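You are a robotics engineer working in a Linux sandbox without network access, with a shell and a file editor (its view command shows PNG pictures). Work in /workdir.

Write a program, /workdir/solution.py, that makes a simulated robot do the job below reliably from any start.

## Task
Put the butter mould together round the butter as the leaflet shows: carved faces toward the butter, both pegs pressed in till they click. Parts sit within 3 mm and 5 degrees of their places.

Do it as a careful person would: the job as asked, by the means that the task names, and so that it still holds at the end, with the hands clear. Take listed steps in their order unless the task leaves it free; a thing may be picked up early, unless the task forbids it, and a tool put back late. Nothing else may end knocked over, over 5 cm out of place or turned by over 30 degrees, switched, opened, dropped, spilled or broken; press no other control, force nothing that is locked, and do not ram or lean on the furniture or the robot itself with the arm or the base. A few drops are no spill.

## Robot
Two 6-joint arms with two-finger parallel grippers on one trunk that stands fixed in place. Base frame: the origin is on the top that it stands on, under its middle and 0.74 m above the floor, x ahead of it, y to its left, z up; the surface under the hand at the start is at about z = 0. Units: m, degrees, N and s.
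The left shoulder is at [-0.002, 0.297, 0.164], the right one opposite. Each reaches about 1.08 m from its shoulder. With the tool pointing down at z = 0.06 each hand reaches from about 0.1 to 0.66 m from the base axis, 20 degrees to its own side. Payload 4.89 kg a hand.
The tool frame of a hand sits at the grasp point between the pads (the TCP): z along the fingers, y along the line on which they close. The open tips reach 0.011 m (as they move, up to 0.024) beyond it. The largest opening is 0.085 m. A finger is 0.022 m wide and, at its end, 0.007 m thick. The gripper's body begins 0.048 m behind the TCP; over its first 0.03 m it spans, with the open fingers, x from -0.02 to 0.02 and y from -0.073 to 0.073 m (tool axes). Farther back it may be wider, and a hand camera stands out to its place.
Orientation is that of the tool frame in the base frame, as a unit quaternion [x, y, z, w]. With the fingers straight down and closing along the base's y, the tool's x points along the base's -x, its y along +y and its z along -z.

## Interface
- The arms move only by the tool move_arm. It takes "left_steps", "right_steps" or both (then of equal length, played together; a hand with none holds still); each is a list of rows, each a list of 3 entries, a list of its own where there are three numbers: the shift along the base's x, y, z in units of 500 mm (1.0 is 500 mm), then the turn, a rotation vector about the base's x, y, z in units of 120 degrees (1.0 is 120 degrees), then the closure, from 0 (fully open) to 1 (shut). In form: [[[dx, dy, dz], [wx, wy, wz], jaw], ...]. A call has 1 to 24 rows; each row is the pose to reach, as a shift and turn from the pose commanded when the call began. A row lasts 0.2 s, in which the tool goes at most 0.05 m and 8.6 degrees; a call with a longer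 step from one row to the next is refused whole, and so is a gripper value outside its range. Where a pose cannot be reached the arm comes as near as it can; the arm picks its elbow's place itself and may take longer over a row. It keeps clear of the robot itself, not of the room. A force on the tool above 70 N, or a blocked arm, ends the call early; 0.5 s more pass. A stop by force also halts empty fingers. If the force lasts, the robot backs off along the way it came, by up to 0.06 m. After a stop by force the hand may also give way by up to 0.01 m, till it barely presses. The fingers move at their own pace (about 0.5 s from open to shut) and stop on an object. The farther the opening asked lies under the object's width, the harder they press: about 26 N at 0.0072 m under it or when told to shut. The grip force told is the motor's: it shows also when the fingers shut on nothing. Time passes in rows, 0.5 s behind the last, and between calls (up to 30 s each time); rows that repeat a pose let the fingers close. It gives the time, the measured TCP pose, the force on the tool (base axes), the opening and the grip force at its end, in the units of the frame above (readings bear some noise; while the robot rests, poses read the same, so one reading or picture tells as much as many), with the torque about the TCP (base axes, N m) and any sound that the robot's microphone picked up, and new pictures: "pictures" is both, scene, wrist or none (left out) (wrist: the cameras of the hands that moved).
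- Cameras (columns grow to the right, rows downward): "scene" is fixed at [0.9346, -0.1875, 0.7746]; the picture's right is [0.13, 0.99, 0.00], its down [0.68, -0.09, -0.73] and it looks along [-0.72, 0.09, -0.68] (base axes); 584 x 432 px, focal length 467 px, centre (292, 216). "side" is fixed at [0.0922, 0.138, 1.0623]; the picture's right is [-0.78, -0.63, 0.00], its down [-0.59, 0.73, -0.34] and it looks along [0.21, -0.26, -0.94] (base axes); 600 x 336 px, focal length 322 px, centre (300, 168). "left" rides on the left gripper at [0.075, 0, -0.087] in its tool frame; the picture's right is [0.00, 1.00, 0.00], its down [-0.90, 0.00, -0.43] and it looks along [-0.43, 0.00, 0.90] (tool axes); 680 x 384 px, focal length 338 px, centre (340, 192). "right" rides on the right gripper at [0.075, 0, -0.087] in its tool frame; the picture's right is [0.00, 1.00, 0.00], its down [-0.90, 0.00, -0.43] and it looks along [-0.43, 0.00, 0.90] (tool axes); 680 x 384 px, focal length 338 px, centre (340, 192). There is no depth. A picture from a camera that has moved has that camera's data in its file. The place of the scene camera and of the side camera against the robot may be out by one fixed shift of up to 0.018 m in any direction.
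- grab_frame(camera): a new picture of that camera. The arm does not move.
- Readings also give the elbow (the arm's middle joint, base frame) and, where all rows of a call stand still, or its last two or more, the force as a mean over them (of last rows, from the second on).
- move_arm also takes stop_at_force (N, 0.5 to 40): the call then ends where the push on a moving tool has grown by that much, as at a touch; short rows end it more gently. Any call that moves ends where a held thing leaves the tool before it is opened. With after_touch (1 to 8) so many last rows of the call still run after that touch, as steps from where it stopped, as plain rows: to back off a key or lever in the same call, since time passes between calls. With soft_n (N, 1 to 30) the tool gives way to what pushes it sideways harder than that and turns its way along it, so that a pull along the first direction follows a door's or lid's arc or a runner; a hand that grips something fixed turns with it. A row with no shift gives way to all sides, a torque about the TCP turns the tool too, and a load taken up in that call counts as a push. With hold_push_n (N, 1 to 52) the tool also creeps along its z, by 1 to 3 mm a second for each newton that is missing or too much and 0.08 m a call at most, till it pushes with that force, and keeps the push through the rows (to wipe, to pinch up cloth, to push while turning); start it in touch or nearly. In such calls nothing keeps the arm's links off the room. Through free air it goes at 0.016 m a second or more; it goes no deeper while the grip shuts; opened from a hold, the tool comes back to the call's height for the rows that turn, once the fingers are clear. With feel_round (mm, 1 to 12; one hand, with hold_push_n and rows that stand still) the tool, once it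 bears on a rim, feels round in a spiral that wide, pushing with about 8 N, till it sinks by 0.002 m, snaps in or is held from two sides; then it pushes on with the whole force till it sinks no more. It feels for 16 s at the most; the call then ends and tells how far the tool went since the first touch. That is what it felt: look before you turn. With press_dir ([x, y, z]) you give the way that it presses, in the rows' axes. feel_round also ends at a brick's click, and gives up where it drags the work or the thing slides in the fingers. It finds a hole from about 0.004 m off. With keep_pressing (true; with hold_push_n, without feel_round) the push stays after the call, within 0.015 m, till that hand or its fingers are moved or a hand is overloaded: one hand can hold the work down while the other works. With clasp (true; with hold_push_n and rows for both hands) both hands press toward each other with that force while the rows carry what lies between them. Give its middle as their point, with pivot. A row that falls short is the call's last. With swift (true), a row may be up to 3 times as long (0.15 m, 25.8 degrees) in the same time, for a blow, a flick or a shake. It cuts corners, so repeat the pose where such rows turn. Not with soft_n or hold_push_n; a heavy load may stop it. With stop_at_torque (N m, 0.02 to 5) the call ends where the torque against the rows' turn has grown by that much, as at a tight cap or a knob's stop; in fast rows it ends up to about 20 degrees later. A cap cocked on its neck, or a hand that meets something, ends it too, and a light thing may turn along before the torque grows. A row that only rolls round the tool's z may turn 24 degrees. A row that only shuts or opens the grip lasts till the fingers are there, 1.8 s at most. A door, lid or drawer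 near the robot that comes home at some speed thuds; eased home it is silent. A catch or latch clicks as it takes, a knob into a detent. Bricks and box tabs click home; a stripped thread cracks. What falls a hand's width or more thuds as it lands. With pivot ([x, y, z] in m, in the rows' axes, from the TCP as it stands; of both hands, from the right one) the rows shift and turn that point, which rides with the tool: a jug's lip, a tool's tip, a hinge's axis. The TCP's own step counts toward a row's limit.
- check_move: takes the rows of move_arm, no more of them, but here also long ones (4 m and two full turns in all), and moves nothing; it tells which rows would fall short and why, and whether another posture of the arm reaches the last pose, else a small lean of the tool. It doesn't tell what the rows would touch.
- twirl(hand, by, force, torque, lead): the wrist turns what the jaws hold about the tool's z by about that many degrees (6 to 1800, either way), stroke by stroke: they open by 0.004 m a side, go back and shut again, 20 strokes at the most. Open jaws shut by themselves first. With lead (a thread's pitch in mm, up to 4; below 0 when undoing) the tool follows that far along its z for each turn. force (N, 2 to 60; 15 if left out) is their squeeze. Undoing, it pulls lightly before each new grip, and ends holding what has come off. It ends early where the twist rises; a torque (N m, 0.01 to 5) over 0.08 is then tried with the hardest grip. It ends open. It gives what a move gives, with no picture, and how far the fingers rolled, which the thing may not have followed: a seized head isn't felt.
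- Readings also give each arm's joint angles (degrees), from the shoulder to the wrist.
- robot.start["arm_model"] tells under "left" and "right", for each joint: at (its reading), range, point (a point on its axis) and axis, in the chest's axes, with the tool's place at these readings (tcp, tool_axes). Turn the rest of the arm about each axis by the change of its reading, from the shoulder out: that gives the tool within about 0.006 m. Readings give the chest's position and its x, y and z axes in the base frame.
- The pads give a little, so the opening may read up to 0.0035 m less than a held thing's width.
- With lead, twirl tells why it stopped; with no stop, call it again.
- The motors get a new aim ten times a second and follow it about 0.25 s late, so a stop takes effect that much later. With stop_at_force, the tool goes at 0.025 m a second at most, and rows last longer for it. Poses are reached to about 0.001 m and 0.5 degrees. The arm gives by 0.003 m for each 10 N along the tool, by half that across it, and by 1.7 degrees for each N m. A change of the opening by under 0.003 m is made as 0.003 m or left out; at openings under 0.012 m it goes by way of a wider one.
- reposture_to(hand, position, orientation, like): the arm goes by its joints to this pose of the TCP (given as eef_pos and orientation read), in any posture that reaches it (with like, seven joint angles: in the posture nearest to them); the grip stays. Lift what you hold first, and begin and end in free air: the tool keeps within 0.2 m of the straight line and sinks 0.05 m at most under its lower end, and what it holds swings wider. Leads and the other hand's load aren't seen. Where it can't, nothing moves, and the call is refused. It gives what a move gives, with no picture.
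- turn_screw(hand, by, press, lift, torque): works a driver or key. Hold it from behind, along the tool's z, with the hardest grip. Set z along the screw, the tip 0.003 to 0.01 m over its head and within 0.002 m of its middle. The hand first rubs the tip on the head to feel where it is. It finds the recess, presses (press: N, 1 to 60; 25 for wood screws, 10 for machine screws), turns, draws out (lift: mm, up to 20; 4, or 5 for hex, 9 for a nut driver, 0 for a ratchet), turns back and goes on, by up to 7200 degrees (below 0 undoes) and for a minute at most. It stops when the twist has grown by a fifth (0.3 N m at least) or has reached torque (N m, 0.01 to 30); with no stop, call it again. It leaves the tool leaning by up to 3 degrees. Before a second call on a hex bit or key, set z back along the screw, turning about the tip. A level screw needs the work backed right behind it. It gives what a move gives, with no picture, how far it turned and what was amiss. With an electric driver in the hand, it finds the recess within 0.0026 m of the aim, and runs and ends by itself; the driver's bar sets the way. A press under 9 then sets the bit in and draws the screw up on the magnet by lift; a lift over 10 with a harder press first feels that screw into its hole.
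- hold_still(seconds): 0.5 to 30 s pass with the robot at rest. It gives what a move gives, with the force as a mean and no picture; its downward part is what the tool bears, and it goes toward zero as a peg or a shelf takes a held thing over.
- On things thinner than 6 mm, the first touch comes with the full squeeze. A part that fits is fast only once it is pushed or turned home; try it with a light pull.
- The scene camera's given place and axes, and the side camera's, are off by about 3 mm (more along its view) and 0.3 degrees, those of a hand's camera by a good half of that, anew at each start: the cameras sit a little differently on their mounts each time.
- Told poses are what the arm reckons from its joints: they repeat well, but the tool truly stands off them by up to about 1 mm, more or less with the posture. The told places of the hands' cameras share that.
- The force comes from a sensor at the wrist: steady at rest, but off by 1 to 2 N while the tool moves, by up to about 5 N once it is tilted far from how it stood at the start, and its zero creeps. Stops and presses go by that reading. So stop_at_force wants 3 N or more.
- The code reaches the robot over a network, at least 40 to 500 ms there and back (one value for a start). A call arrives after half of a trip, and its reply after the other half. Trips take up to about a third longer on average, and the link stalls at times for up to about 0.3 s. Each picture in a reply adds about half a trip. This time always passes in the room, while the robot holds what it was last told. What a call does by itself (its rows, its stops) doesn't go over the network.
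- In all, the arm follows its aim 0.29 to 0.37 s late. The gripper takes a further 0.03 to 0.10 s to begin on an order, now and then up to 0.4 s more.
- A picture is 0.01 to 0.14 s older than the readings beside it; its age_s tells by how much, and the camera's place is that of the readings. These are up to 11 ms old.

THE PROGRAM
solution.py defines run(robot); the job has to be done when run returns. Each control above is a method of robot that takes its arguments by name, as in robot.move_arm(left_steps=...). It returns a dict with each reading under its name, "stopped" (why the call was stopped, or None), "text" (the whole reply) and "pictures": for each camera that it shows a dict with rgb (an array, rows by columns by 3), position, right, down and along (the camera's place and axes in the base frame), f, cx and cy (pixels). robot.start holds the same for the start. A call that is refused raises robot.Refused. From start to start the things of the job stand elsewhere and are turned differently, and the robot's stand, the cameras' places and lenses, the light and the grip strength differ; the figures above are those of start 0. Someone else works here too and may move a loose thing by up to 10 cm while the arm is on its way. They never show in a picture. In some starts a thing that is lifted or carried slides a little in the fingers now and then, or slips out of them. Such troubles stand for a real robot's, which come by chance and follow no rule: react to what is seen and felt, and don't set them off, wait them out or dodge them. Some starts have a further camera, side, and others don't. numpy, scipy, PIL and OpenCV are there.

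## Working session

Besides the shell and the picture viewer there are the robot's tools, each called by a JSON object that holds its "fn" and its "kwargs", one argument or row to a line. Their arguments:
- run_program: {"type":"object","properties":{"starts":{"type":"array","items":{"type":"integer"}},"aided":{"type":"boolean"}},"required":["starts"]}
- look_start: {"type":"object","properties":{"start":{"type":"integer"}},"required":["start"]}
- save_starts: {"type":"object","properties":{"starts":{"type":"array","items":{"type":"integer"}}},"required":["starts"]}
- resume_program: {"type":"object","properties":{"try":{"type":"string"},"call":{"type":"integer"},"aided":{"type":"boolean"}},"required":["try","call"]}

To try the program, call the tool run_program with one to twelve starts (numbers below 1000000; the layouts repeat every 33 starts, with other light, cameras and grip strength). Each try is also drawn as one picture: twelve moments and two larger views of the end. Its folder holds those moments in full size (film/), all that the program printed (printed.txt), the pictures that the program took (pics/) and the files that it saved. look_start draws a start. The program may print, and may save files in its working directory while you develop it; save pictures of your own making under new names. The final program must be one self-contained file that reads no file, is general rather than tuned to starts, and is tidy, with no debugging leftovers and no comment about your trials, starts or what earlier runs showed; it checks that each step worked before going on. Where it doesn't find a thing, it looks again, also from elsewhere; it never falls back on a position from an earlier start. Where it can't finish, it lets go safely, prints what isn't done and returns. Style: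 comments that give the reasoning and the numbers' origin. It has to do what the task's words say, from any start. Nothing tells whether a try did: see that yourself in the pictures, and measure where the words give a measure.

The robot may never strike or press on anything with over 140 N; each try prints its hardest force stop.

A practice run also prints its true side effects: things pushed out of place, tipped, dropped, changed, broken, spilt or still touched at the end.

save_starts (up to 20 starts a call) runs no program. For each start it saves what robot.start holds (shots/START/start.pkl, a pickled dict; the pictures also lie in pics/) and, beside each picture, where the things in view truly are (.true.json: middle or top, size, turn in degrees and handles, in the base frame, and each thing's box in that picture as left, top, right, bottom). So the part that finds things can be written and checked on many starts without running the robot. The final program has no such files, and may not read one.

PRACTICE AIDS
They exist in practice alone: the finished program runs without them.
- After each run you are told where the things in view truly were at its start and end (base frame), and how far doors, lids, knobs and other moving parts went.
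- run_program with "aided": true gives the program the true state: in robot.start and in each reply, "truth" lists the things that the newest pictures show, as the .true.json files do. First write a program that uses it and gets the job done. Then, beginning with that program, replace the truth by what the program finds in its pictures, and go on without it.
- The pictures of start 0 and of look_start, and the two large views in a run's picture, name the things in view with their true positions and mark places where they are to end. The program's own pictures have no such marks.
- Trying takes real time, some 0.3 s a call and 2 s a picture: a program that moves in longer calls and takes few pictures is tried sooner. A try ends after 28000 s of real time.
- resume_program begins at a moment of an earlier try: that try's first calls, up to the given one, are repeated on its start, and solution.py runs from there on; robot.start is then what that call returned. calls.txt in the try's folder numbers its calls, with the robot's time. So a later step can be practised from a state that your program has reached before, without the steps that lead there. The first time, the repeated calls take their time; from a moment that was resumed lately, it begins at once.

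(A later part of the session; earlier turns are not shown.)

```bash
cd /workdir && cat src/10_geometry.py src/20_shapes.py
```

```text
import itertools
from functools import cached_property

import cv2
import numpy as np
from scipy.spatial import ConvexHull
from scipy.spatial.transform import Rotation

MM = 0.001
DEG = np.pi / 180


# ------------------------------------------------------------------------------------------------
# Poses: 4 x 4 matrices, lengths in metres, angles given in degrees
# ------------------------------------------------------------------------------------------------

def shift(x=0.0, y=0.0, z=0.0):
    pose = np.eye(4)
    pose[:3, 3] = x, y, z
    return pose


def turn(x=0.0, y=0.0, z=0.0):
    """The turn by the rotation vector (x, y, z)."""
    pose = np.eye(4)
    pose[:3, :3] = cv2.Rodrigues(np.array([x, y, z], float) * DEG)[0]
    return pose


def inverse(pose):
    back = np.eye(4)
    back[:3, :3] = pose[:3, :3].T
    back[:3, 3] = -pose[:3, 3] @ pose[:3, :3]
    return back


def apply(pose, points):
    return np.asarray(points) @ pose[:3, :3].T + pose[:3, 3]


def turn_of(pose):
    return Rotation.from_matrix(pose[:3, :3]).as_rotvec() / DEG


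def yaw_of(pose):
    return np.arctan2(pose[1, 0], pose[0, 0]) / DEG


def angle_between(a, b):
    return np.arccos(np.clip(np.dot(a, b), -1, 1)) / DEG


def length(vectors):
    return np.linalg.norm(vectors, axis=-1)


def unit(vectors):
    return vectors / (length(vectors)[..., None] + 1e-12)


# ------------------------------------------------------------------------------------------------
# Shapes. The sizes (mm, half sizes across) were measured by fitting these models to close-up
# pictures from the hand cameras. A part's origin is the middle of its underside, x runs along it
# and z points up as it sits in the mould.
# ------------------------------------------------------------------------------------------------

DARK, CHERRY, PALE, YELLOW, RED, BLUE, TABLE, BLACK = range(8)


def rectangle(half_x, half_y, z, at=(0, 0)):
    return np.array([[at[0] + i * half_x, at[1] + j * half_y, z]
                     for i, j in ((1, 1), (-1, 1), (-1, -1), (1, -1))]) * MM


def circle(radius, z, at=(0, 0), count=16):
    a = np.arange(count) * 2 * np.pi / count
    return np.c_[at[0] + radius * np.cos(a), at[1] + radius * np.sin(a), np.full(count, z)] * MM


class Shape:
    """A union of convex solids, with sample points along the edges that show in a picture."""

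    def __init__(self, name, alike=()):
        self.name = name
        self.alike = [np.eye(4), *alike]    # the turns that leave it as it was
        self.solids, self.colours, self.hulls = [], [], []
        self.edge_points, self.edge_ways, self.edge_radii = [], [], []

    def add_solid(self, corners, colour):
        planes = ConvexHull(corners).equations
        self.solids.append(planes[np.unique(planes.round(5), axis=0, return_index=True)[1]])
        self.colours.append(colour)
        self.hulls.append(corners)

    def add_line(self, a, b, radius=0):
        """An edge, or with radius the axis of a round surface."""
        count = max(4, int(length(b - a) / (4 * MM))) if length(b - a) > 5 * MM else 0
        for k in range(1, count):
            self.edge_points.append(a + (b - a) * k / count)
            self.edge_ways.append(unit(b - a))
            self.edge_radii.append(radius * MM)

    def add_circle(self, radius, z, at=(0, 0)):
        ring = circle(radius, z, at, max(12, int(1.6 * radius)))
        self.edge_points += list(ring)
        self.edge_ways += list(unit(np.roll(ring, 1, 0) - np.roll(ring, -1, 0)))
        self.edge_radii += [0] * len(ring)

    def add_outlines(self, rings, radius=0):
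        for k in range(4):
            for ring in rings:
                self.add_line(ring[k - 1], ring[k], radius)
            for low, high in zip(rings, rings[1:]):
                self.add_line(low[k], high[k], radius)

    def add_box(self, levels, colour, at=(0, 0)):
        """A box with chamfers, given as (half x, half y, z) from the bottom up."""
        rings = [rectangle(*level, at) for level in levels]
        self.add_solid(np.vstack(rings), colour)
        self.add_outlines(rings)

    def add_frame(self, outside, levels, colour):
        """Four mitred walls; levels gives the opening as in add_box."""
        inner = [rectangle(*level) for level in levels]
        outer = [rectangle(*outside, levels[k][2]) for k in (0, -1)]
        for k in range(4):
            self.add_solid(np.vstack([ring[[k - 1, k]] for ring in inner + outer]), colour)
        self.add_outlines(inner)
        self.add_outlines(outer)

    def add_turned(self, levels, colour, at=(0, 0)):
        """A round piece, given as (radius, z) from the bottom up."""
        self.add_solid(np.vstack([circle(*level, at) for level in levels]), colour)
        for level in levels:
            self.add_circle(*level, at)
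        for (radius, low), (other, high) in zip(levels, levels[1:]):
            if radius == other:
                self.add_line(np.array([*at, low]) * MM, np.array([*at, high]) * MM, radius)

    def add_rounded_box(self, half_x, half_y, height, radius, colour):
        rings = [rectangle(half_x - radius, half_y - radius, z) for z in (radius, height - radius)]
        ball = unit(np.array(list(itertools.product((-1, 0, 1), repeat=3)))) * radius * MM
        self.add_solid((np.vstack(rings)[:, None] + ball).reshape(-1, 3), colour)
        self.add_outlines(rings, radius)

    @cached_property
    def corners(self):
        return np.vstack(self.hulls)

    @cached_property
    def middle(self):
        return (self.corners.min(0) + self.corners.max(0)) / 2

    @cached_property
    def reach(self):
        return length(self.corners - self.middle).max()

    @cached_property
    def cloud(self):
        """Evenly spread points in and round the shape, their distance to it and its colour there."""
        low, high = self.corners.min(0) - 14 * MM, self.corners.max(0) + 14 * MM
        steps = np.arange(30000)[:, None] / 1.22074408 ** np.arange(1, 4)    # the R3 sequence
        points = low + (high - low) * (steps % 1)
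        each = self.distances(points)
        return points, each.min(0), np.array(self.colours)[each.argmin(0)]

    def distances(self, points):
        """From each solid, negative inside; too small off a corner, which errs on the safe side."""
        return np.array([(points @ s[:, :3].T + s[:, 3]).max(1) for s in self.solids])

    def edges(self, eye):
        """Edge points and their directions, with the round pieces' outlines as seen from eye."""
        points, ways = np.array(self.edge_points), np.array(self.edge_ways)
        radii = np.array(self.edge_radii)[:, None]
        aside = np.cross(ways, eye - points)
        near = np.minimum(1, radii / (length(aside)[:, None] + 1e-9))
        points = points + radii * near * np.cross(unit(aside), ways)
        aside, rounded = radii * np.sqrt(1 - near ** 2) * unit(aside), radii[:, 0] > 0
        return np.vstack([points + aside, (points - aside)[rounded]]), np.vstack([ways, ways[rounded]])

    def cast(self, eye, rays):
        """For each unit ray: distance to the first hit (inf if none), its colour and its normal."""
        depth = np.full(len(rays), np.inf)
        colour, normal = np.full(len(rays), -1), np.zeros((len(rays), 3))
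        near = np.flatnonzero(length(np.cross(rays, self.middle - eye)) < self.reach)
        for planes, tint in zip(self.solids, self.colours) if len(near) else ():
            slope = rays[near] @ planes[:, :3].T + 1e-12
            # Solids are shrunk by 0.05 mm, or they would hide their own edges.
            cut = -(planes[:, :3] @ eye + planes[:, 3] + 0.05 * MM) / slope
            entries = np.where(slope < 0, cut, -np.inf)
            enter, leave = entries.max(1), np.where(slope > 0, cut, np.inf).min(1)
            hit = (enter > 0) & (enter < leave) & (enter < depth[near])
            depth[near[hit]], colour[near[hit]] = enter[hit], tint
            normal[near[hit]] = planes[entries[hit].argmax(1), :3]
        return depth, colour, normal


HALF_TURN = turn(z=180)
EAR = 78            # mm from the mould's middle to a peg's axis


def make_foot():
    foot = Shape("foot", [HALF_TURN])
    foot.add_box([(97.6, 59.6, 0.3), (97.6, 59.6, 11.7)], DARK)
    foot.add_frame((63, 53), [(48.7, 38.7, 11.7), (48.7, 38.7, 28), (50.7, 40.7, 30)], DARK)
    foot.add_frame((50, 40), [(38, 28, 11.7), (38, 28, 16), (40, 30, 18)], DARK)
    for at in ((EAR, 0), (-EAR, 0)):
        foot.add_turned([(13, 11.7), (13, 30)], DARK, at)
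        foot.add_circle(7.3, 30, at)
    return foot


def make_block():
    block = Shape("rosette block", [HALF_TURN])
    block.add_box([(37.3, 27.3, 0.3), (37.3, 27.3, 29.7)], PALE)
    return block


def make_butter():
    over = shift(z=46 * MM) @ turn(x=180)
    butter = Shape("butter", [HALF_TURN, over, over @ HALF_TURN])
    butter.add_rounded_box(35.2, 25.2, 46, 3, YELLOW)
    return butter


def make_side(name, half, ledge):
    """The carved face is at -y; the ledge that bears the hoop is on the other face."""
    side = Shape(name)
    side.add_box([(half, 5, 0), (half, 5, 86), (half - 2, 3, 90)], PALE)
    side.add_box([(ledge, 2.9, 50.2), (ledge, 2.9, 59.8)], CHERRY, (0, 7.8))
    return side


def make_rails(half):
    rails = Shape("rails")
    for y in (10, -10):
        rails.add_box([(half, 3.9, 0), (half, 3.9, 10)], PALE, (0, y))
    return rails


def make_hoop():
    over = shift(z=16 * MM) @ turn(x=180)
    hoop = Shape("hoop", [HALF_TURN, over, over @ HALF_TURN])
    hoop.add_frame((63, 53), [(51, 41, 0), (49, 39, 2), (49, 39, 14), (51, 41, 16)], CHERRY)
    for sign in (1, -1):
        hoop.add_turned([(14, 0), (14, 16)], CHERRY, (sign * EAR, 0))
        hoop.add_box([(4.5, 10, 0), (4.5, 10, 16)], CHERRY, (sign * 66, 0))
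        for z in (0, 16):
            hoop.add_circle(7.4, z, (sign * EAR, 0))
    return hoop


def make_peg():
    peg = Shape("peg")
    peg.add_turned([(5, 1), (5, 84)], PALE)
    peg.add_turned([(11, 84), (11, 100), (7, 104)], RED)
    return peg


def make_cup():
    cup = Shape("cup")
    cup.add_turned([(13, 0), (13, 24)], PALE)
    return cup


def make_plunger():
    plunger = Shape("plunger", [HALF_TURN])
    plunger.add_box([(36.8, 26.8, 2), (36.8, 26.8, 10.8)], CHERRY)
    plunger.add_turned([(9, 10.8), (9, 41)], CHERRY)
    plunger.add_turned([(10, 41), (15, 45), (15, 58), (10, 63)], CHERRY)
    return plunger


FOOT, BLOCK, BUTTER = make_foot(), make_block(), make_butter()
WIDE, NARROW = make_side("wide side", 48, 35.8), make_side("narrow side", 27.5, 15.3)
HOOP, PEG, PLUNGER = make_hoop(), make_peg(), make_plunger()
HOLDERS = {WIDE: make_rails(40), NARROW: make_rails(24), PEG: make_cup()}


def tip_reach(opening):
    """How far the finger tips stand beyond the TCP: they swing on an arc, from 11 to 24 mm."""
    return np.sqrt(0.057 ** 2 - (opening / 2 - 0.0062) ** 2) - 0.033


def make_gripper(opening, margin=0.0):
    """Both fingers in the tool's frame, grown by margin (mm)."""
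    gripper, gap, tip = Shape("gripper"), opening / 2 / MM, tip_reach(opening) / MM
    for sign in (1, -1):
        for levels in ([(11, 0, 7, tip + margin), (11, 0, 14, tip - 22), (11, 0, 17, tip - 38)],
                       [(13, 6, 17, tip - 28), (20, 5, 28, tip - 42), (20, 5, 36, tip - 60)]):
            gripper.add_solid(np.vstack([
                rectangle(half + margin, (out - inner) / 2 + margin, z,
                          (0, sign * (gap + (out + inner) / 2)))
                for half, inner, out, z in levels]), BLACK)
    return gripper


class Thing:
    """A shape at a pose in the base frame."""

    def __init__(self, shape, pose):
        self.shape, self.pose = shape, pose

    @property
    def middle(self):
        return apply(self.pose, self.shape.middle)

    @property
    def corners(self):
        return apply(self.pose, self.shape.corners)

    def distance(self, points):
        return self.shape.distances(apply(inverse(self.pose), points)).min(0)


def cast(things, eye, rays):
    """For each unit ray: distance, index of the thing hit (-1 if none), colour and normal."""
    depth, index = np.full(len(rays), np.inf), np.full(len(rays), -1)
    colour, normal = np.full(len(rays), -1), np.zeros((len(rays), 3))
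    for k, thing in enumerate(things):
        axes = thing.pose[:3, :3]
        d, c, n = thing.shape.cast((eye - thing.pose[:3, 3]) @ axes, rays @ axes)
        hit = d < depth
        depth[hit], index[hit], colour[hit], normal[hit] = d[hit], k, c[hit], n[hit] @ axes.T
    return depth, index, colour, normal
```

```bash
cd /workdir && cat src/30_vision.py
```

```text
# ------------------------------------------------------------------------------------------------
# Seeing. Only the hand cameras are used: they come close, and they share the hand's own error.
# ------------------------------------------------------------------------------------------------

BOARD_TOP = 12 * MM
WORK_AREA = (0.06, 0.56, -0.66, 0.46)       # x from, to, y from, to: what the hands can get over

# In log(value + 14) of an sRGB picture a change of exposure or white balance is a mere offset.
TOE = 14.0
# Each material in the plane (log R/G, log G/B) of a balanced picture, from pixel statistics:
# hue (degrees), spread across it, saturation and its spread, log R and its spread.
MATERIALS = [(DARK, 35, 0.026, 0.25, 0.055, 4.00, 0.26),
             (CHERRY, 29, 0.040, 0.46, 0.080, 4.48, 0.30),
             (PALE, 61, 0.020, 0.32, 0.070, 4.55, 0.32),        # in the shade
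             (PALE, 56, 0.012, 0.25, 0.045, 4.92, 0.16),        # facing the light
             (YELLOW, 79, 0.025, 0.46, 0.060, 4.80, 0.30),
             (RED, 8, 0.040, 0.62, 0.120, 4.46, 0.26),
             (BLUE, -141, 0.030, 0.20, 0.050, 4.08, 0.28),
             (TABLE, 45, 0.015, 0.20, 0.040, 4.88, 0.20),
             (BLACK, 20, 0.040, 0.02, 0.050, 4.00, 0.70)]


def sample(image, pixels):
    """The image's values at these (column, row) positions, interpolated."""
    if not len(pixels):
        return np.zeros(pixels.shape[:-1] + image.shape[2:], np.float32)
    flat = np.asarray(pixels, np.float32).reshape(len(pixels), -1, 2)
    values = cv2.remap(image, flat, None, cv2.INTER_LINEAR, borderMode=cv2.BORDER_REPLICATE)
    return values.reshape(pixels.shape[:-1] + image.shape[2:])


class Camera:
    """What is learnt about one hand camera: its colour balance and its error on the mount."""

    def __init__(self):
        self.gain = np.ones(3, np.float32)
        self.mount = np.eye(4)

    def balance(self, views):
        """The blue board and the wooden top fill the work area; half-way between them lies grey."""
        x, y = np.mgrid[0.10:0.50:0.005, -0.60:0.40:0.005]
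        ground = np.c_[x.ravel(), y.ravel(), np.zeros(x.size)]
        logs = []
        for view in views:
            pixels = view.project(ground)
            logs.append(np.log(sample(view.rgb, pixels[view.shows(pixels)]) + TOE))
        logs = np.vstack(logs)
        warmth = logs[:, 0] - logs[:, 2]
        warm = warmth > np.percentile(warmth, [10, 85]).mean()
        grey = (np.median(logs[~warm], 0) + np.percentile(logs[warm], 62, axis=0)) / 2
        self.gain = (89 / np.exp(grey)).astype(np.float32)


class View:
    """One picture of a hand camera."""

    def __init__(self, picture, camera, tool, opening):
        self.camera, self.tool = camera, tool
        self.rgb = cv2.GaussianBlur(np.asarray(picture["rgb"], np.float32), (0, 0), 0.6)
        self.told = shift(*picture["position"])
        self.told[:3, :3] = np.transpose([picture["right"], picture["down"], picture["along"]])
        self.focal = picture["f"]
        self.centre = np.array([picture["cx"], picture["cy"]]) - 0.5
        self.free = 1 - self.mask([Thing(make_gripper(opening, margin=1), tool)])
        self.free[:3] = self.free[-3:] = self.free[:, :3] = self.free[:, -3:] = 0

    @property
    def pose(self):
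        return self.told @ self.camera.mount

    @property
    def eye(self):
        return self.pose[:3, 3]

    @cached_property
    def tones(self):
        return (self.rgb + TOE) * self.camera.gain

    @cached_property
    def belief(self):
        """For each material, the probability that a pixel shows it."""
        red, green, blue = cv2.split(np.log(cv2.GaussianBlur(self.tones, (0, 0), 0.8)))
        odds = [0.0] * (BLACK + 1)
        for tint, hue, across, saturation, along, light, spread in MATERIALS:
            c, s = float(np.cos(hue * DEG)), float(np.sin(hue * DEG))
            off = (((c * (green - blue) - s * (red - green)) / across) ** 2
                   + ((c * (red - green) + s * (green - blue) - saturation) / along) ** 2
                   + ((red - light) / spread) ** 2)
            odds[tint] += (1 + off / 9) ** -6 / (across * along * spread)       # Student's t
        total = sum(odds) + 0.3             # leaves room for colours that are none of these
        return [each / total for each in odds]

    def project(self, points):
        seen = apply(inverse(self.pose), points)
        return seen[..., :2] / np.maximum(seen[..., 2:], 0.005) * self.focal + self.centre

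    def rays(self, pixels):
        seen = np.c_[(pixels - self.centre) / self.focal, np.ones(len(pixels))]
        return unit(seen @ self.pose[:3, :3].T)

    def shows(self, pixels):
        """Whether these pixels are in the picture and not covered by the fingers."""
        return sample(self.free, pixels) > 0.99

    def mask(self, things):
        covered = np.zeros(self.rgb.shape[:2], np.float32)
        for thing in things:
            for hull in thing.shape.hulls:
                pixels = self.project(apply(thing.pose, hull)).round().astype(np.int32)
                cv2.fillConvexPoly(covered, cv2.convexHull(pixels), 1)
        return covered


def match_edges(thing, view, others, span):
    """Looks for the thing's visible edges within span pixels of where they should be.

    Gives a row for each edge point: the point, pixels across the edge for each metre that the
    point moves, the offset of the edge found, a weight, and whether it is part of the outline.
    """
    eye = view.eye
    points, ways = thing.shape.edges(apply(inverse(thing.pose), eye))
    points, ways = apply(thing.pose, points), ways @ thing.pose[:3, :3].T
    pixels = view.project(points)
    along = unit(view.project(points + 0.1 * MM * ways) - pixels)
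    across = along[:, ::-1] * [-1, 1]
    keep = view.shows(pixels + 2 * across) & view.shows(pixels - 2 * across)
    points, pixels, along, across = points[keep], pixels[keep], along[keep], across[keep]

    # A ray to the point and one to either side tell whether it is hidden, and what meets there.
    probes = np.vstack([pixels, pixels - 1.5 * across, pixels + 1.5 * across])
    depth, index, colour, normal = (a.reshape(3, len(pixels), *a.shape[1:])
                                    for a in cast([thing, *others], eye, view.rays(probes)))
    depth, far = np.minimum(depth, 9.0), length(points - eye)
    outline = colour[1] != colour[2]
    crease = ((normal[1] * normal[2]).sum(1) < 0.8) | (abs(depth[1] - depth[2]) > 5 * MM)
    covered = ((index[1:] > 0) & (depth[1:] < far - 3 * MM)).any(0)
    keep = (depth[0] > far - 0.5 * MM) & ~covered & (index[1:] == 0).any(0)
    keep &= outline | (crease & (span <= 4))        # creases are only told apart from close by
    if not keep.any():
        return np.zeros((0, 9))
    first = index[1] == 0
    own = np.where(first, colour[1], colour[2])[keep]
    across = np.where(first[:, None], across, -across)[keep]        # now it points outward
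    points, pixels, along, outline = points[keep], pixels[keep], along[keep], outline[keep]

    offsets = np.arange(-span - 2.5, span + 2.6, 0.5)
    line = pixels[:, None] + across[:, None] * offsets[:, None]
    tones = sum(sample(view.tones, line + k * along[:, None]) for k in (-1.5, 0, 1.5)) / 3
    mean = tones.mean(1, keepdims=True)
    step = (tones[:, 6:-4] - tones[:, 4:-6]) / length(mean)[..., None]
    # Shadows and grain change the brightness only, so an outline goes mostly by the change of tint.
    brighter = (step * unit(mean)).sum(2)
    strength = np.sqrt(length(step) ** 2 - np.where(outline, 0.9, 0.8)[:, None] * brighter ** 2)
    trust = np.full(strength.shape, 0.4)
    for tint in np.unique(own[outline]):
        rows = outline & (own == tint)
        belief = sample(view.belief[tint], line[rows])
        trust[rows] = (0.2 + 0.8 * belief[:, :-10]) * (1 - 0.8 * belief[:, 10:])

    offsets = offsets[5:-5]
    score = np.sqrt(strength) * trust * np.exp(-(offsets / span) ** 2)
    peaks = (strength[:, 1:-1] > strength[:, :-2]) & (strength[:, 1:-1] >= strength[:, 2:])
    rows, best = np.arange(len(points)), (score[:, 1:-1] * peaks).argmax(1) + 1
    before, at, after = (strength[rows, best + k] for k in (-1, 0, 1))
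    offset = offsets[best] + np.clip((after - before) / (2 * at - before - after + 1e-9), -1, 1) / 4
    weight = peaks.any(1) * trust[rows, best] * np.clip(at / 0.025 - 0.2, 0, 1)
    lever = np.stack([((view.project(points + 0.01 * MM * axis) - pixels) * across).sum(1)
                      for axis in np.eye(3)], 1) / (0.01 * MM)
    return np.c_[points, lever, offset, weight, outline]


def levers(matches, frame):
    """How the matches move with a shift (mm) and a turn (degrees) in the axes of frame."""
    arm, lever, axes = matches[:, :3] - frame[:3, 3], matches[:, 3:6], frame[:3, :3]
    return np.c_[lever @ axes * MM, np.cross(arm, lever) @ axes * DEG]


def nudge(change):
    return shift(*change[:3] * MM) @ turn(*change[3:])


def robust_step(jacobian, matches, span, stiffness, so_far):
    """One least squares step that ignores stray matches; stiffness pulls so_far back to zero."""
    step = np.zeros(len(so_far))
    for scale in (1.0, 0.6, 0.4, 0.3):
        left = matches[:, 6] - jacobian @ step
        weight = matches[:, 7] / (1 + (left / (scale * span)) ** 2) ** 2 * (2 / span) ** 2
        normal = jacobian.T @ (jacobian * weight[:, None]) + np.diag(stiffness)
        step = np.linalg.solve(normal, jacobian.T @ (weight * matches[:, 6]) - stiffness * so_far)
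    return step


class Sighting(Thing):
    """A thing at a pose, with how well the pictures bear that out."""

    def __init__(self, shape, pose, views, others):
        super().__init__(shape, pose)
        matches = np.vstack([match_edges(self, view, others, 4) for view in views])
        hits = np.minimum(1, matches[:, 7] / 0.35) * np.exp(-(matches[:, 6] / 1.5) ** 2)
        counts = np.where(matches[:, 8] > 0, 1, 0.15)
        self.seen = counts.sum()
        self.edge_share = hits @ counts / (self.seen + 3)
        self.colour_share = self.check_colours(views, others)

    def check_colours(self, views, others):
        """The share of it that has the right colour; a small red ledge counts as much as the rest."""
        points, distance, _ = self.shape.cloud
        points = apply(self.pose, points[distance < -0.8 * MM][:900])
        beliefs = {}
        for view in views:
            pixels = view.project(points)
            pixels = pixels[view.shows(pixels)]
            _, index, colour, _ = cast([self, *others], view.eye, view.rays(pixels))
            for tint in np.unique(colour[index == 0]):
                spots = pixels[(index == 0) & (colour == tint)]
                beliefs.setdefault(tint, []).extend(sample(view.belief[tint], spots))
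        counts = [min(len(each), 25) for each in beliefs.values()]
        return np.dot([np.mean(each) for each in beliefs.values()], counts) / (sum(counts) + 1e-9)

    @property
    def quality(self):
        return self.edge_share * min(1.0, self.colour_share / 0.7)


def fit(thing, views, others, slack, spans=(10, 6, 4, 3, 2), frame=None):
    """Moves the thing onto its edges in the views.

    slack says how far off it may well be: shifts (mm) and turns (degrees) in the axes of frame,
    which by default are the base's axes at its middle.
    """
    frame = shift(*thing.middle) if frame is None else frame
    within = inverse(frame) @ thing.pose
    change, stiffness = np.zeros(6), 1 / np.square(slack, dtype=float)
    for span in spans:
        moved = Thing(thing.shape, frame @ nudge(change) @ within)
        matches = np.vstack([match_edges(moved, view, others, span) for view in views])
        jacobian = levers(matches, frame @ shift(*change[:3] * MM))
        change += robust_step(jacobian, matches, span, stiffness, change)
    return Sighting(thing.shape, frame @ nudge(change) @ within, views, others)


def calibrate(camera, views, things, others):
    """Finds the camera's mount error: the one with which views from all sides agree on the things."""
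    # The mount is good to about 2 mm and 0.2 degrees; what stands on the board is level and at
    # its height, which fixes the one direction that turning the hand does not reveal.
    slack = [2, 2, 3, 0.2, 0.2, 0.2] + [4, 4, 0.3, 0.1, 0.1, 2] * len(things)
    change, stiffness = np.zeros(len(slack)), 1 / np.square(slack)
    frames = [shift(*thing.middle) for thing in things]
    within = [inverse(frame) @ thing.pose for frame, thing in zip(frames, things)]
    camera.mount = np.eye(4)
    for span in (10, 6, 4, 3, 2, 2):
        blocks, found = [], []
        for view, (k, thing) in itertools.product(views, enumerate(things)):
            matches = match_edges(thing, view, [t for t in things + others if t is not thing], span)
            block = np.zeros((len(matches), len(slack)))
            block[:, :6] = -levers(matches, view.pose)
            block[:, 6 * k + 6:6 * k + 12] = levers(matches, frames[k])
            blocks.append(block)
            found.append(matches)
        change += robust_step(np.vstack(blocks), np.vstack(found), span, stiffness, change)
        camera.mount = nudge(change[:6])
        for k, thing in enumerate(things):
            thing.pose = frames[k] @ nudge(change[6 * k + 6:6 * k + 12]) @ within[k]


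def propose(shape, stances, views, known, area, count):
    """The likeliest poses in area: where the shape's colours fill it and end at its surface.

    stances are the ways in which it may rest, as poses over the origin.
    """
    cell = 4 * MM
    pad = int((length(shape.corners).max() + 30 * MM) / cell)
    xs = np.arange(area[0] - pad * cell, area[1] + pad * cell, cell)
    ys = np.arange(area[2] - pad * cell, area[3] + pad * cell, cell)
    ground = np.stack([*np.meshgrid(xs, ys, indexing="ij"), np.zeros((len(xs), len(ys)))], 2)
    unexplained = [view.free * (1 - cv2.dilate(view.mask(known), np.ones((5, 5)))) for view in views]
    layers = {}

    def layer(tint, level):
        """How much the views agree on this colour, over the whole area at one height."""
        if (tint, level) not in layers:
            total, seen = 0.0, 0.3
            for view, usable in zip(views, unexplained):
                pixels = view.project(ground + [0, 0, level * cell])
                weight = sample(usable, pixels)
                total, seen = total + weight * sample(view.belief[tint], pixels), seen + weight
            layers[tint, level] = total / seen
        return layers[tint, level]

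    points, distance, colours = shape.cloud
    inside = np.flatnonzero(distance < -1.5 * MM)[:90]
    around = np.flatnonzero(abs(distance - 10 * MM) < 3 * MM)[:110]
    chosen = np.r_[inside, around]
    votes = np.r_[np.full(len(inside), 1 / len(inside)), np.full(len(around), -1 / len(around))]

    found = []
    for stance, yaw in itertools.product(stances, range(0, 360, 12)):
        pose = turn(z=yaw) @ stance
        score = np.zeros((len(xs) - 2 * pad, len(ys) - 2 * pad), np.float32)
        cells = np.round(apply(pose, points[chosen]) / cell).astype(int)
        for (i, j, level), tint, vote in zip(cells, colours[chosen], votes.tolist()):
            score += vote * layer(tint, level)[pad + i:i - pad, pad + j:j - pad]
        for _ in range(3):
            i, j = np.unravel_index(score.argmax(), score.shape)
            found.append((score[i, j], Thing(shape, shift(xs[pad + i], ys[pad + j]) @ pose)))
            score[max(0, i - 8):i + 9, max(0, j - 8):j + 9] = -1
    best = []
    for score, thing in sorted(found, key=lambda entry: -entry[0]):
        if len(best) < count and score > 0.1 and not any(
                is_near(thing, other.pose, 20 * MM, 30) for other in best):
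            best.append(thing)
    return best


def misfit(thing, pose):
    """How far (m, degrees) the thing is from pose, allowing for its symmetry."""
    shape = thing.shape
    apart = length(thing.middle - apply(pose, shape.middle))
    if shape is PEG:
        return apart, angle_between(thing.pose[:3, 2], pose[:3, 2])
    return apart, min(length(turn_of(inverse(pose @ same) @ thing.pose)) for same in shape.alike)


def is_near(thing, pose, distance, angle):
    apart, turned = misfit(thing, pose)
    return apart <= distance and turned <= angle
```

```bash
cd /workdir && cat src/40_arm.py
```

```text
# ------------------------------------------------------------------------------------------------
# Moving
# ------------------------------------------------------------------------------------------------

FULL_OPENING = 85 * MM
DOWN = turn(y=180)                  # the fingers straight down, closing along y
ROW_SHIFT, ROW_TURN = 0.035, 7.0    # a row may go 0.05 m and 8.6 degrees
WRIST_BACK, WRIST_ASIDE = 0.242, 0.134      # from arm_model: behind the TCP, off the arm's plane


class Setback(Exception):
    """Something did not go as meant; the part has to be looked for and tried again."""


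def upright(point, yaw):
    return shift(*point) @ turn(z=yaw) @ DOWN


def at_height(pose, z):
    return shift(z=z - pose[2, 3]) @ pose


def yaw_and_lean(pose):
    """Splits a tool's turn into turn(z=yaw) @ turn(*lean) @ DOWN."""
    _, _, z, w = Rotation.from_matrix((pose @ DOWN)[:3, :3]).as_quat()
    yaw = 2 * np.arctan2(z, w) / DEG
    return yaw, turn_of(turn(z=-yaw) @ pose @ DOWN)


def straight(start, goal, stride=ROW_SHIFT):
    way, turned = goal[:3, 3] - start[:3, 3], turn_of(inverse(start) @ goal)
    count = int(max(length(way) / stride, length(turned) / ROW_TURN)) + 1
    return [shift(*way * k / count) @ start @ turn(*turned * k / count) for k in range(1, count + 1)]


class Arm:
    """One arm with its gripper and camera."""

    def __init__(self, robot, side):
        self.robot, self.side = robot, side
        self.sign = 1 if side == "left" else -1
        first_joint = robot.start["arm_model"][side]["point"][0]
        self.base = np.add(robot.start["chest position"], first_joint)[:2]
        self.camera = Camera()
        self.jaw = 0.0
        self.read(robot.start)

    def read(self, reply):
        self.reply = reply
        self.pose = shift(*reply[self.side + "_eef_pos"])
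        self.pose[:3, :3] = Rotation.from_quat(reply[self.side + "_orientation"]).as_matrix()
        self.opening = reply[self.side + "_grip_width"]
        self.force = np.array(reply[self.side + "_force"])

    def look(self):
        picture = self.robot.grab_frame(camera=self.side)["pictures"][self.side]
        return View(picture, self.camera, self.pose, self.opening)

    def radius(self, pose):
        return length(pose[:2, 3] - self.base)

    def wrist(self, pose):
        """The bearing of the arm's plane and the last joint's twist, which add up to the yaw."""
        x, y = apply(pose, [0, 0, -WRIST_BACK])[:2] - self.base
        bearing = (np.arctan2(y, x) + self.sign * np.arcsin(min(1, WRIST_ASIDE / np.hypot(x, y)))) / DEG
        return bearing, (yaw_and_lean(pose)[0] - bearing + 180) % 360 - 180

    def across(self, start, goal):
        """A straight line, with the wrist turning the way round that its stops allow."""
        first, last = (np.r_[pose[:3, 3], sum(self.wrist(pose)), yaw_and_lean(pose)[1]]
                       for pose in (start, goal))
        change = last - first
        turned = abs(change[3]) + length(change[4:])
        count = int(max(length(change[:3]) / ROW_SHIFT, turned / ROW_TURN)) + 1
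        return [shift(*at[:3]) @ turn(z=at[3]) @ turn(*at[4:]) @ DOWN
                for at in np.linspace(first, last, count + 1)[1:]]

    def steps(self, poses):
        # Rows count from the pose last commanded. In free air that is the pose read, but for a
        # small error that every move then takes back.
        return {self.side + "_steps": [[((pose[:3, 3] - self.pose[:3, 3]) / 0.5).tolist(),
                                        (turn_of(pose @ inverse(self.pose)) / 120).tolist(), self.jaw]
                                       for pose in poses]}

    def reaches(self, poses):
        try:
            return "fall short" not in self.robot.check_move(**self.steps(poses))["text"]
        except self.robot.Refused:
            return False

    def play(self, poses, **options):
        """Goes through the poses; gives the reason if that was stopped."""
        for k in range(0, len(poses), 24):
            self.read(self.robot.move_arm(**self.steps(poses[k:k + 24]), **options))
            if self.reply["stopped"]:
                return self.reply["stopped"]
        return None

    def follow(self, poses, **options):
        """Goes through the poses, where nothing should be in the way."""
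        stopped = self.play(poses, **options)
        if stopped:
            raise Setback(stopped)
        left = inverse(self.pose) @ poses[-1]
        if length(left[:3, 3]) > 12 * MM or length(turn_of(left)) > 5:
            raise Setback("the arm fell short")

    def move(self, goal, stride=ROW_SHIFT, **options):
        self.follow(straight(self.pose, goal, stride), **options)

    def settle(self, goal):
        """Moves to goal and takes out the millimetre by which a single move may miss it."""
        for _ in range(3):
            left = inverse(self.pose) @ goal
            if length(left[:3, 3]) > 0.3 * MM or length(turn_of(left)) > 0.15:
                self.move(goal, 10 * MM)

    def route(self, goal, height):
        """Up to height, across, and down to goal."""
        start, end = at_height(self.pose, height), at_height(goal, height)
        return straight(self.pose, start) + self.across(start, end) + straight(end, goal)

    def swing(self, bearings):
        """Goes round its base by these bearings, high enough to pass the leaflet (0.27 m)."""
        poses = straight(self.pose, at_height(self.pose, max(self.pose[2, 3], 0.24)))
        for bearing in bearings:
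            goal = shift(*self.base) @ turn(z=bearing) @ upright((0.38, 0, 0.34), 0)
            poses += self.across(poses[-1], goal)
        self.follow(poses)

    def open_to(self, opening):
        self.jaw = float(np.clip(1 - opening / FULL_OPENING, 0, 1))
        self.play([self.pose] * 2)
```

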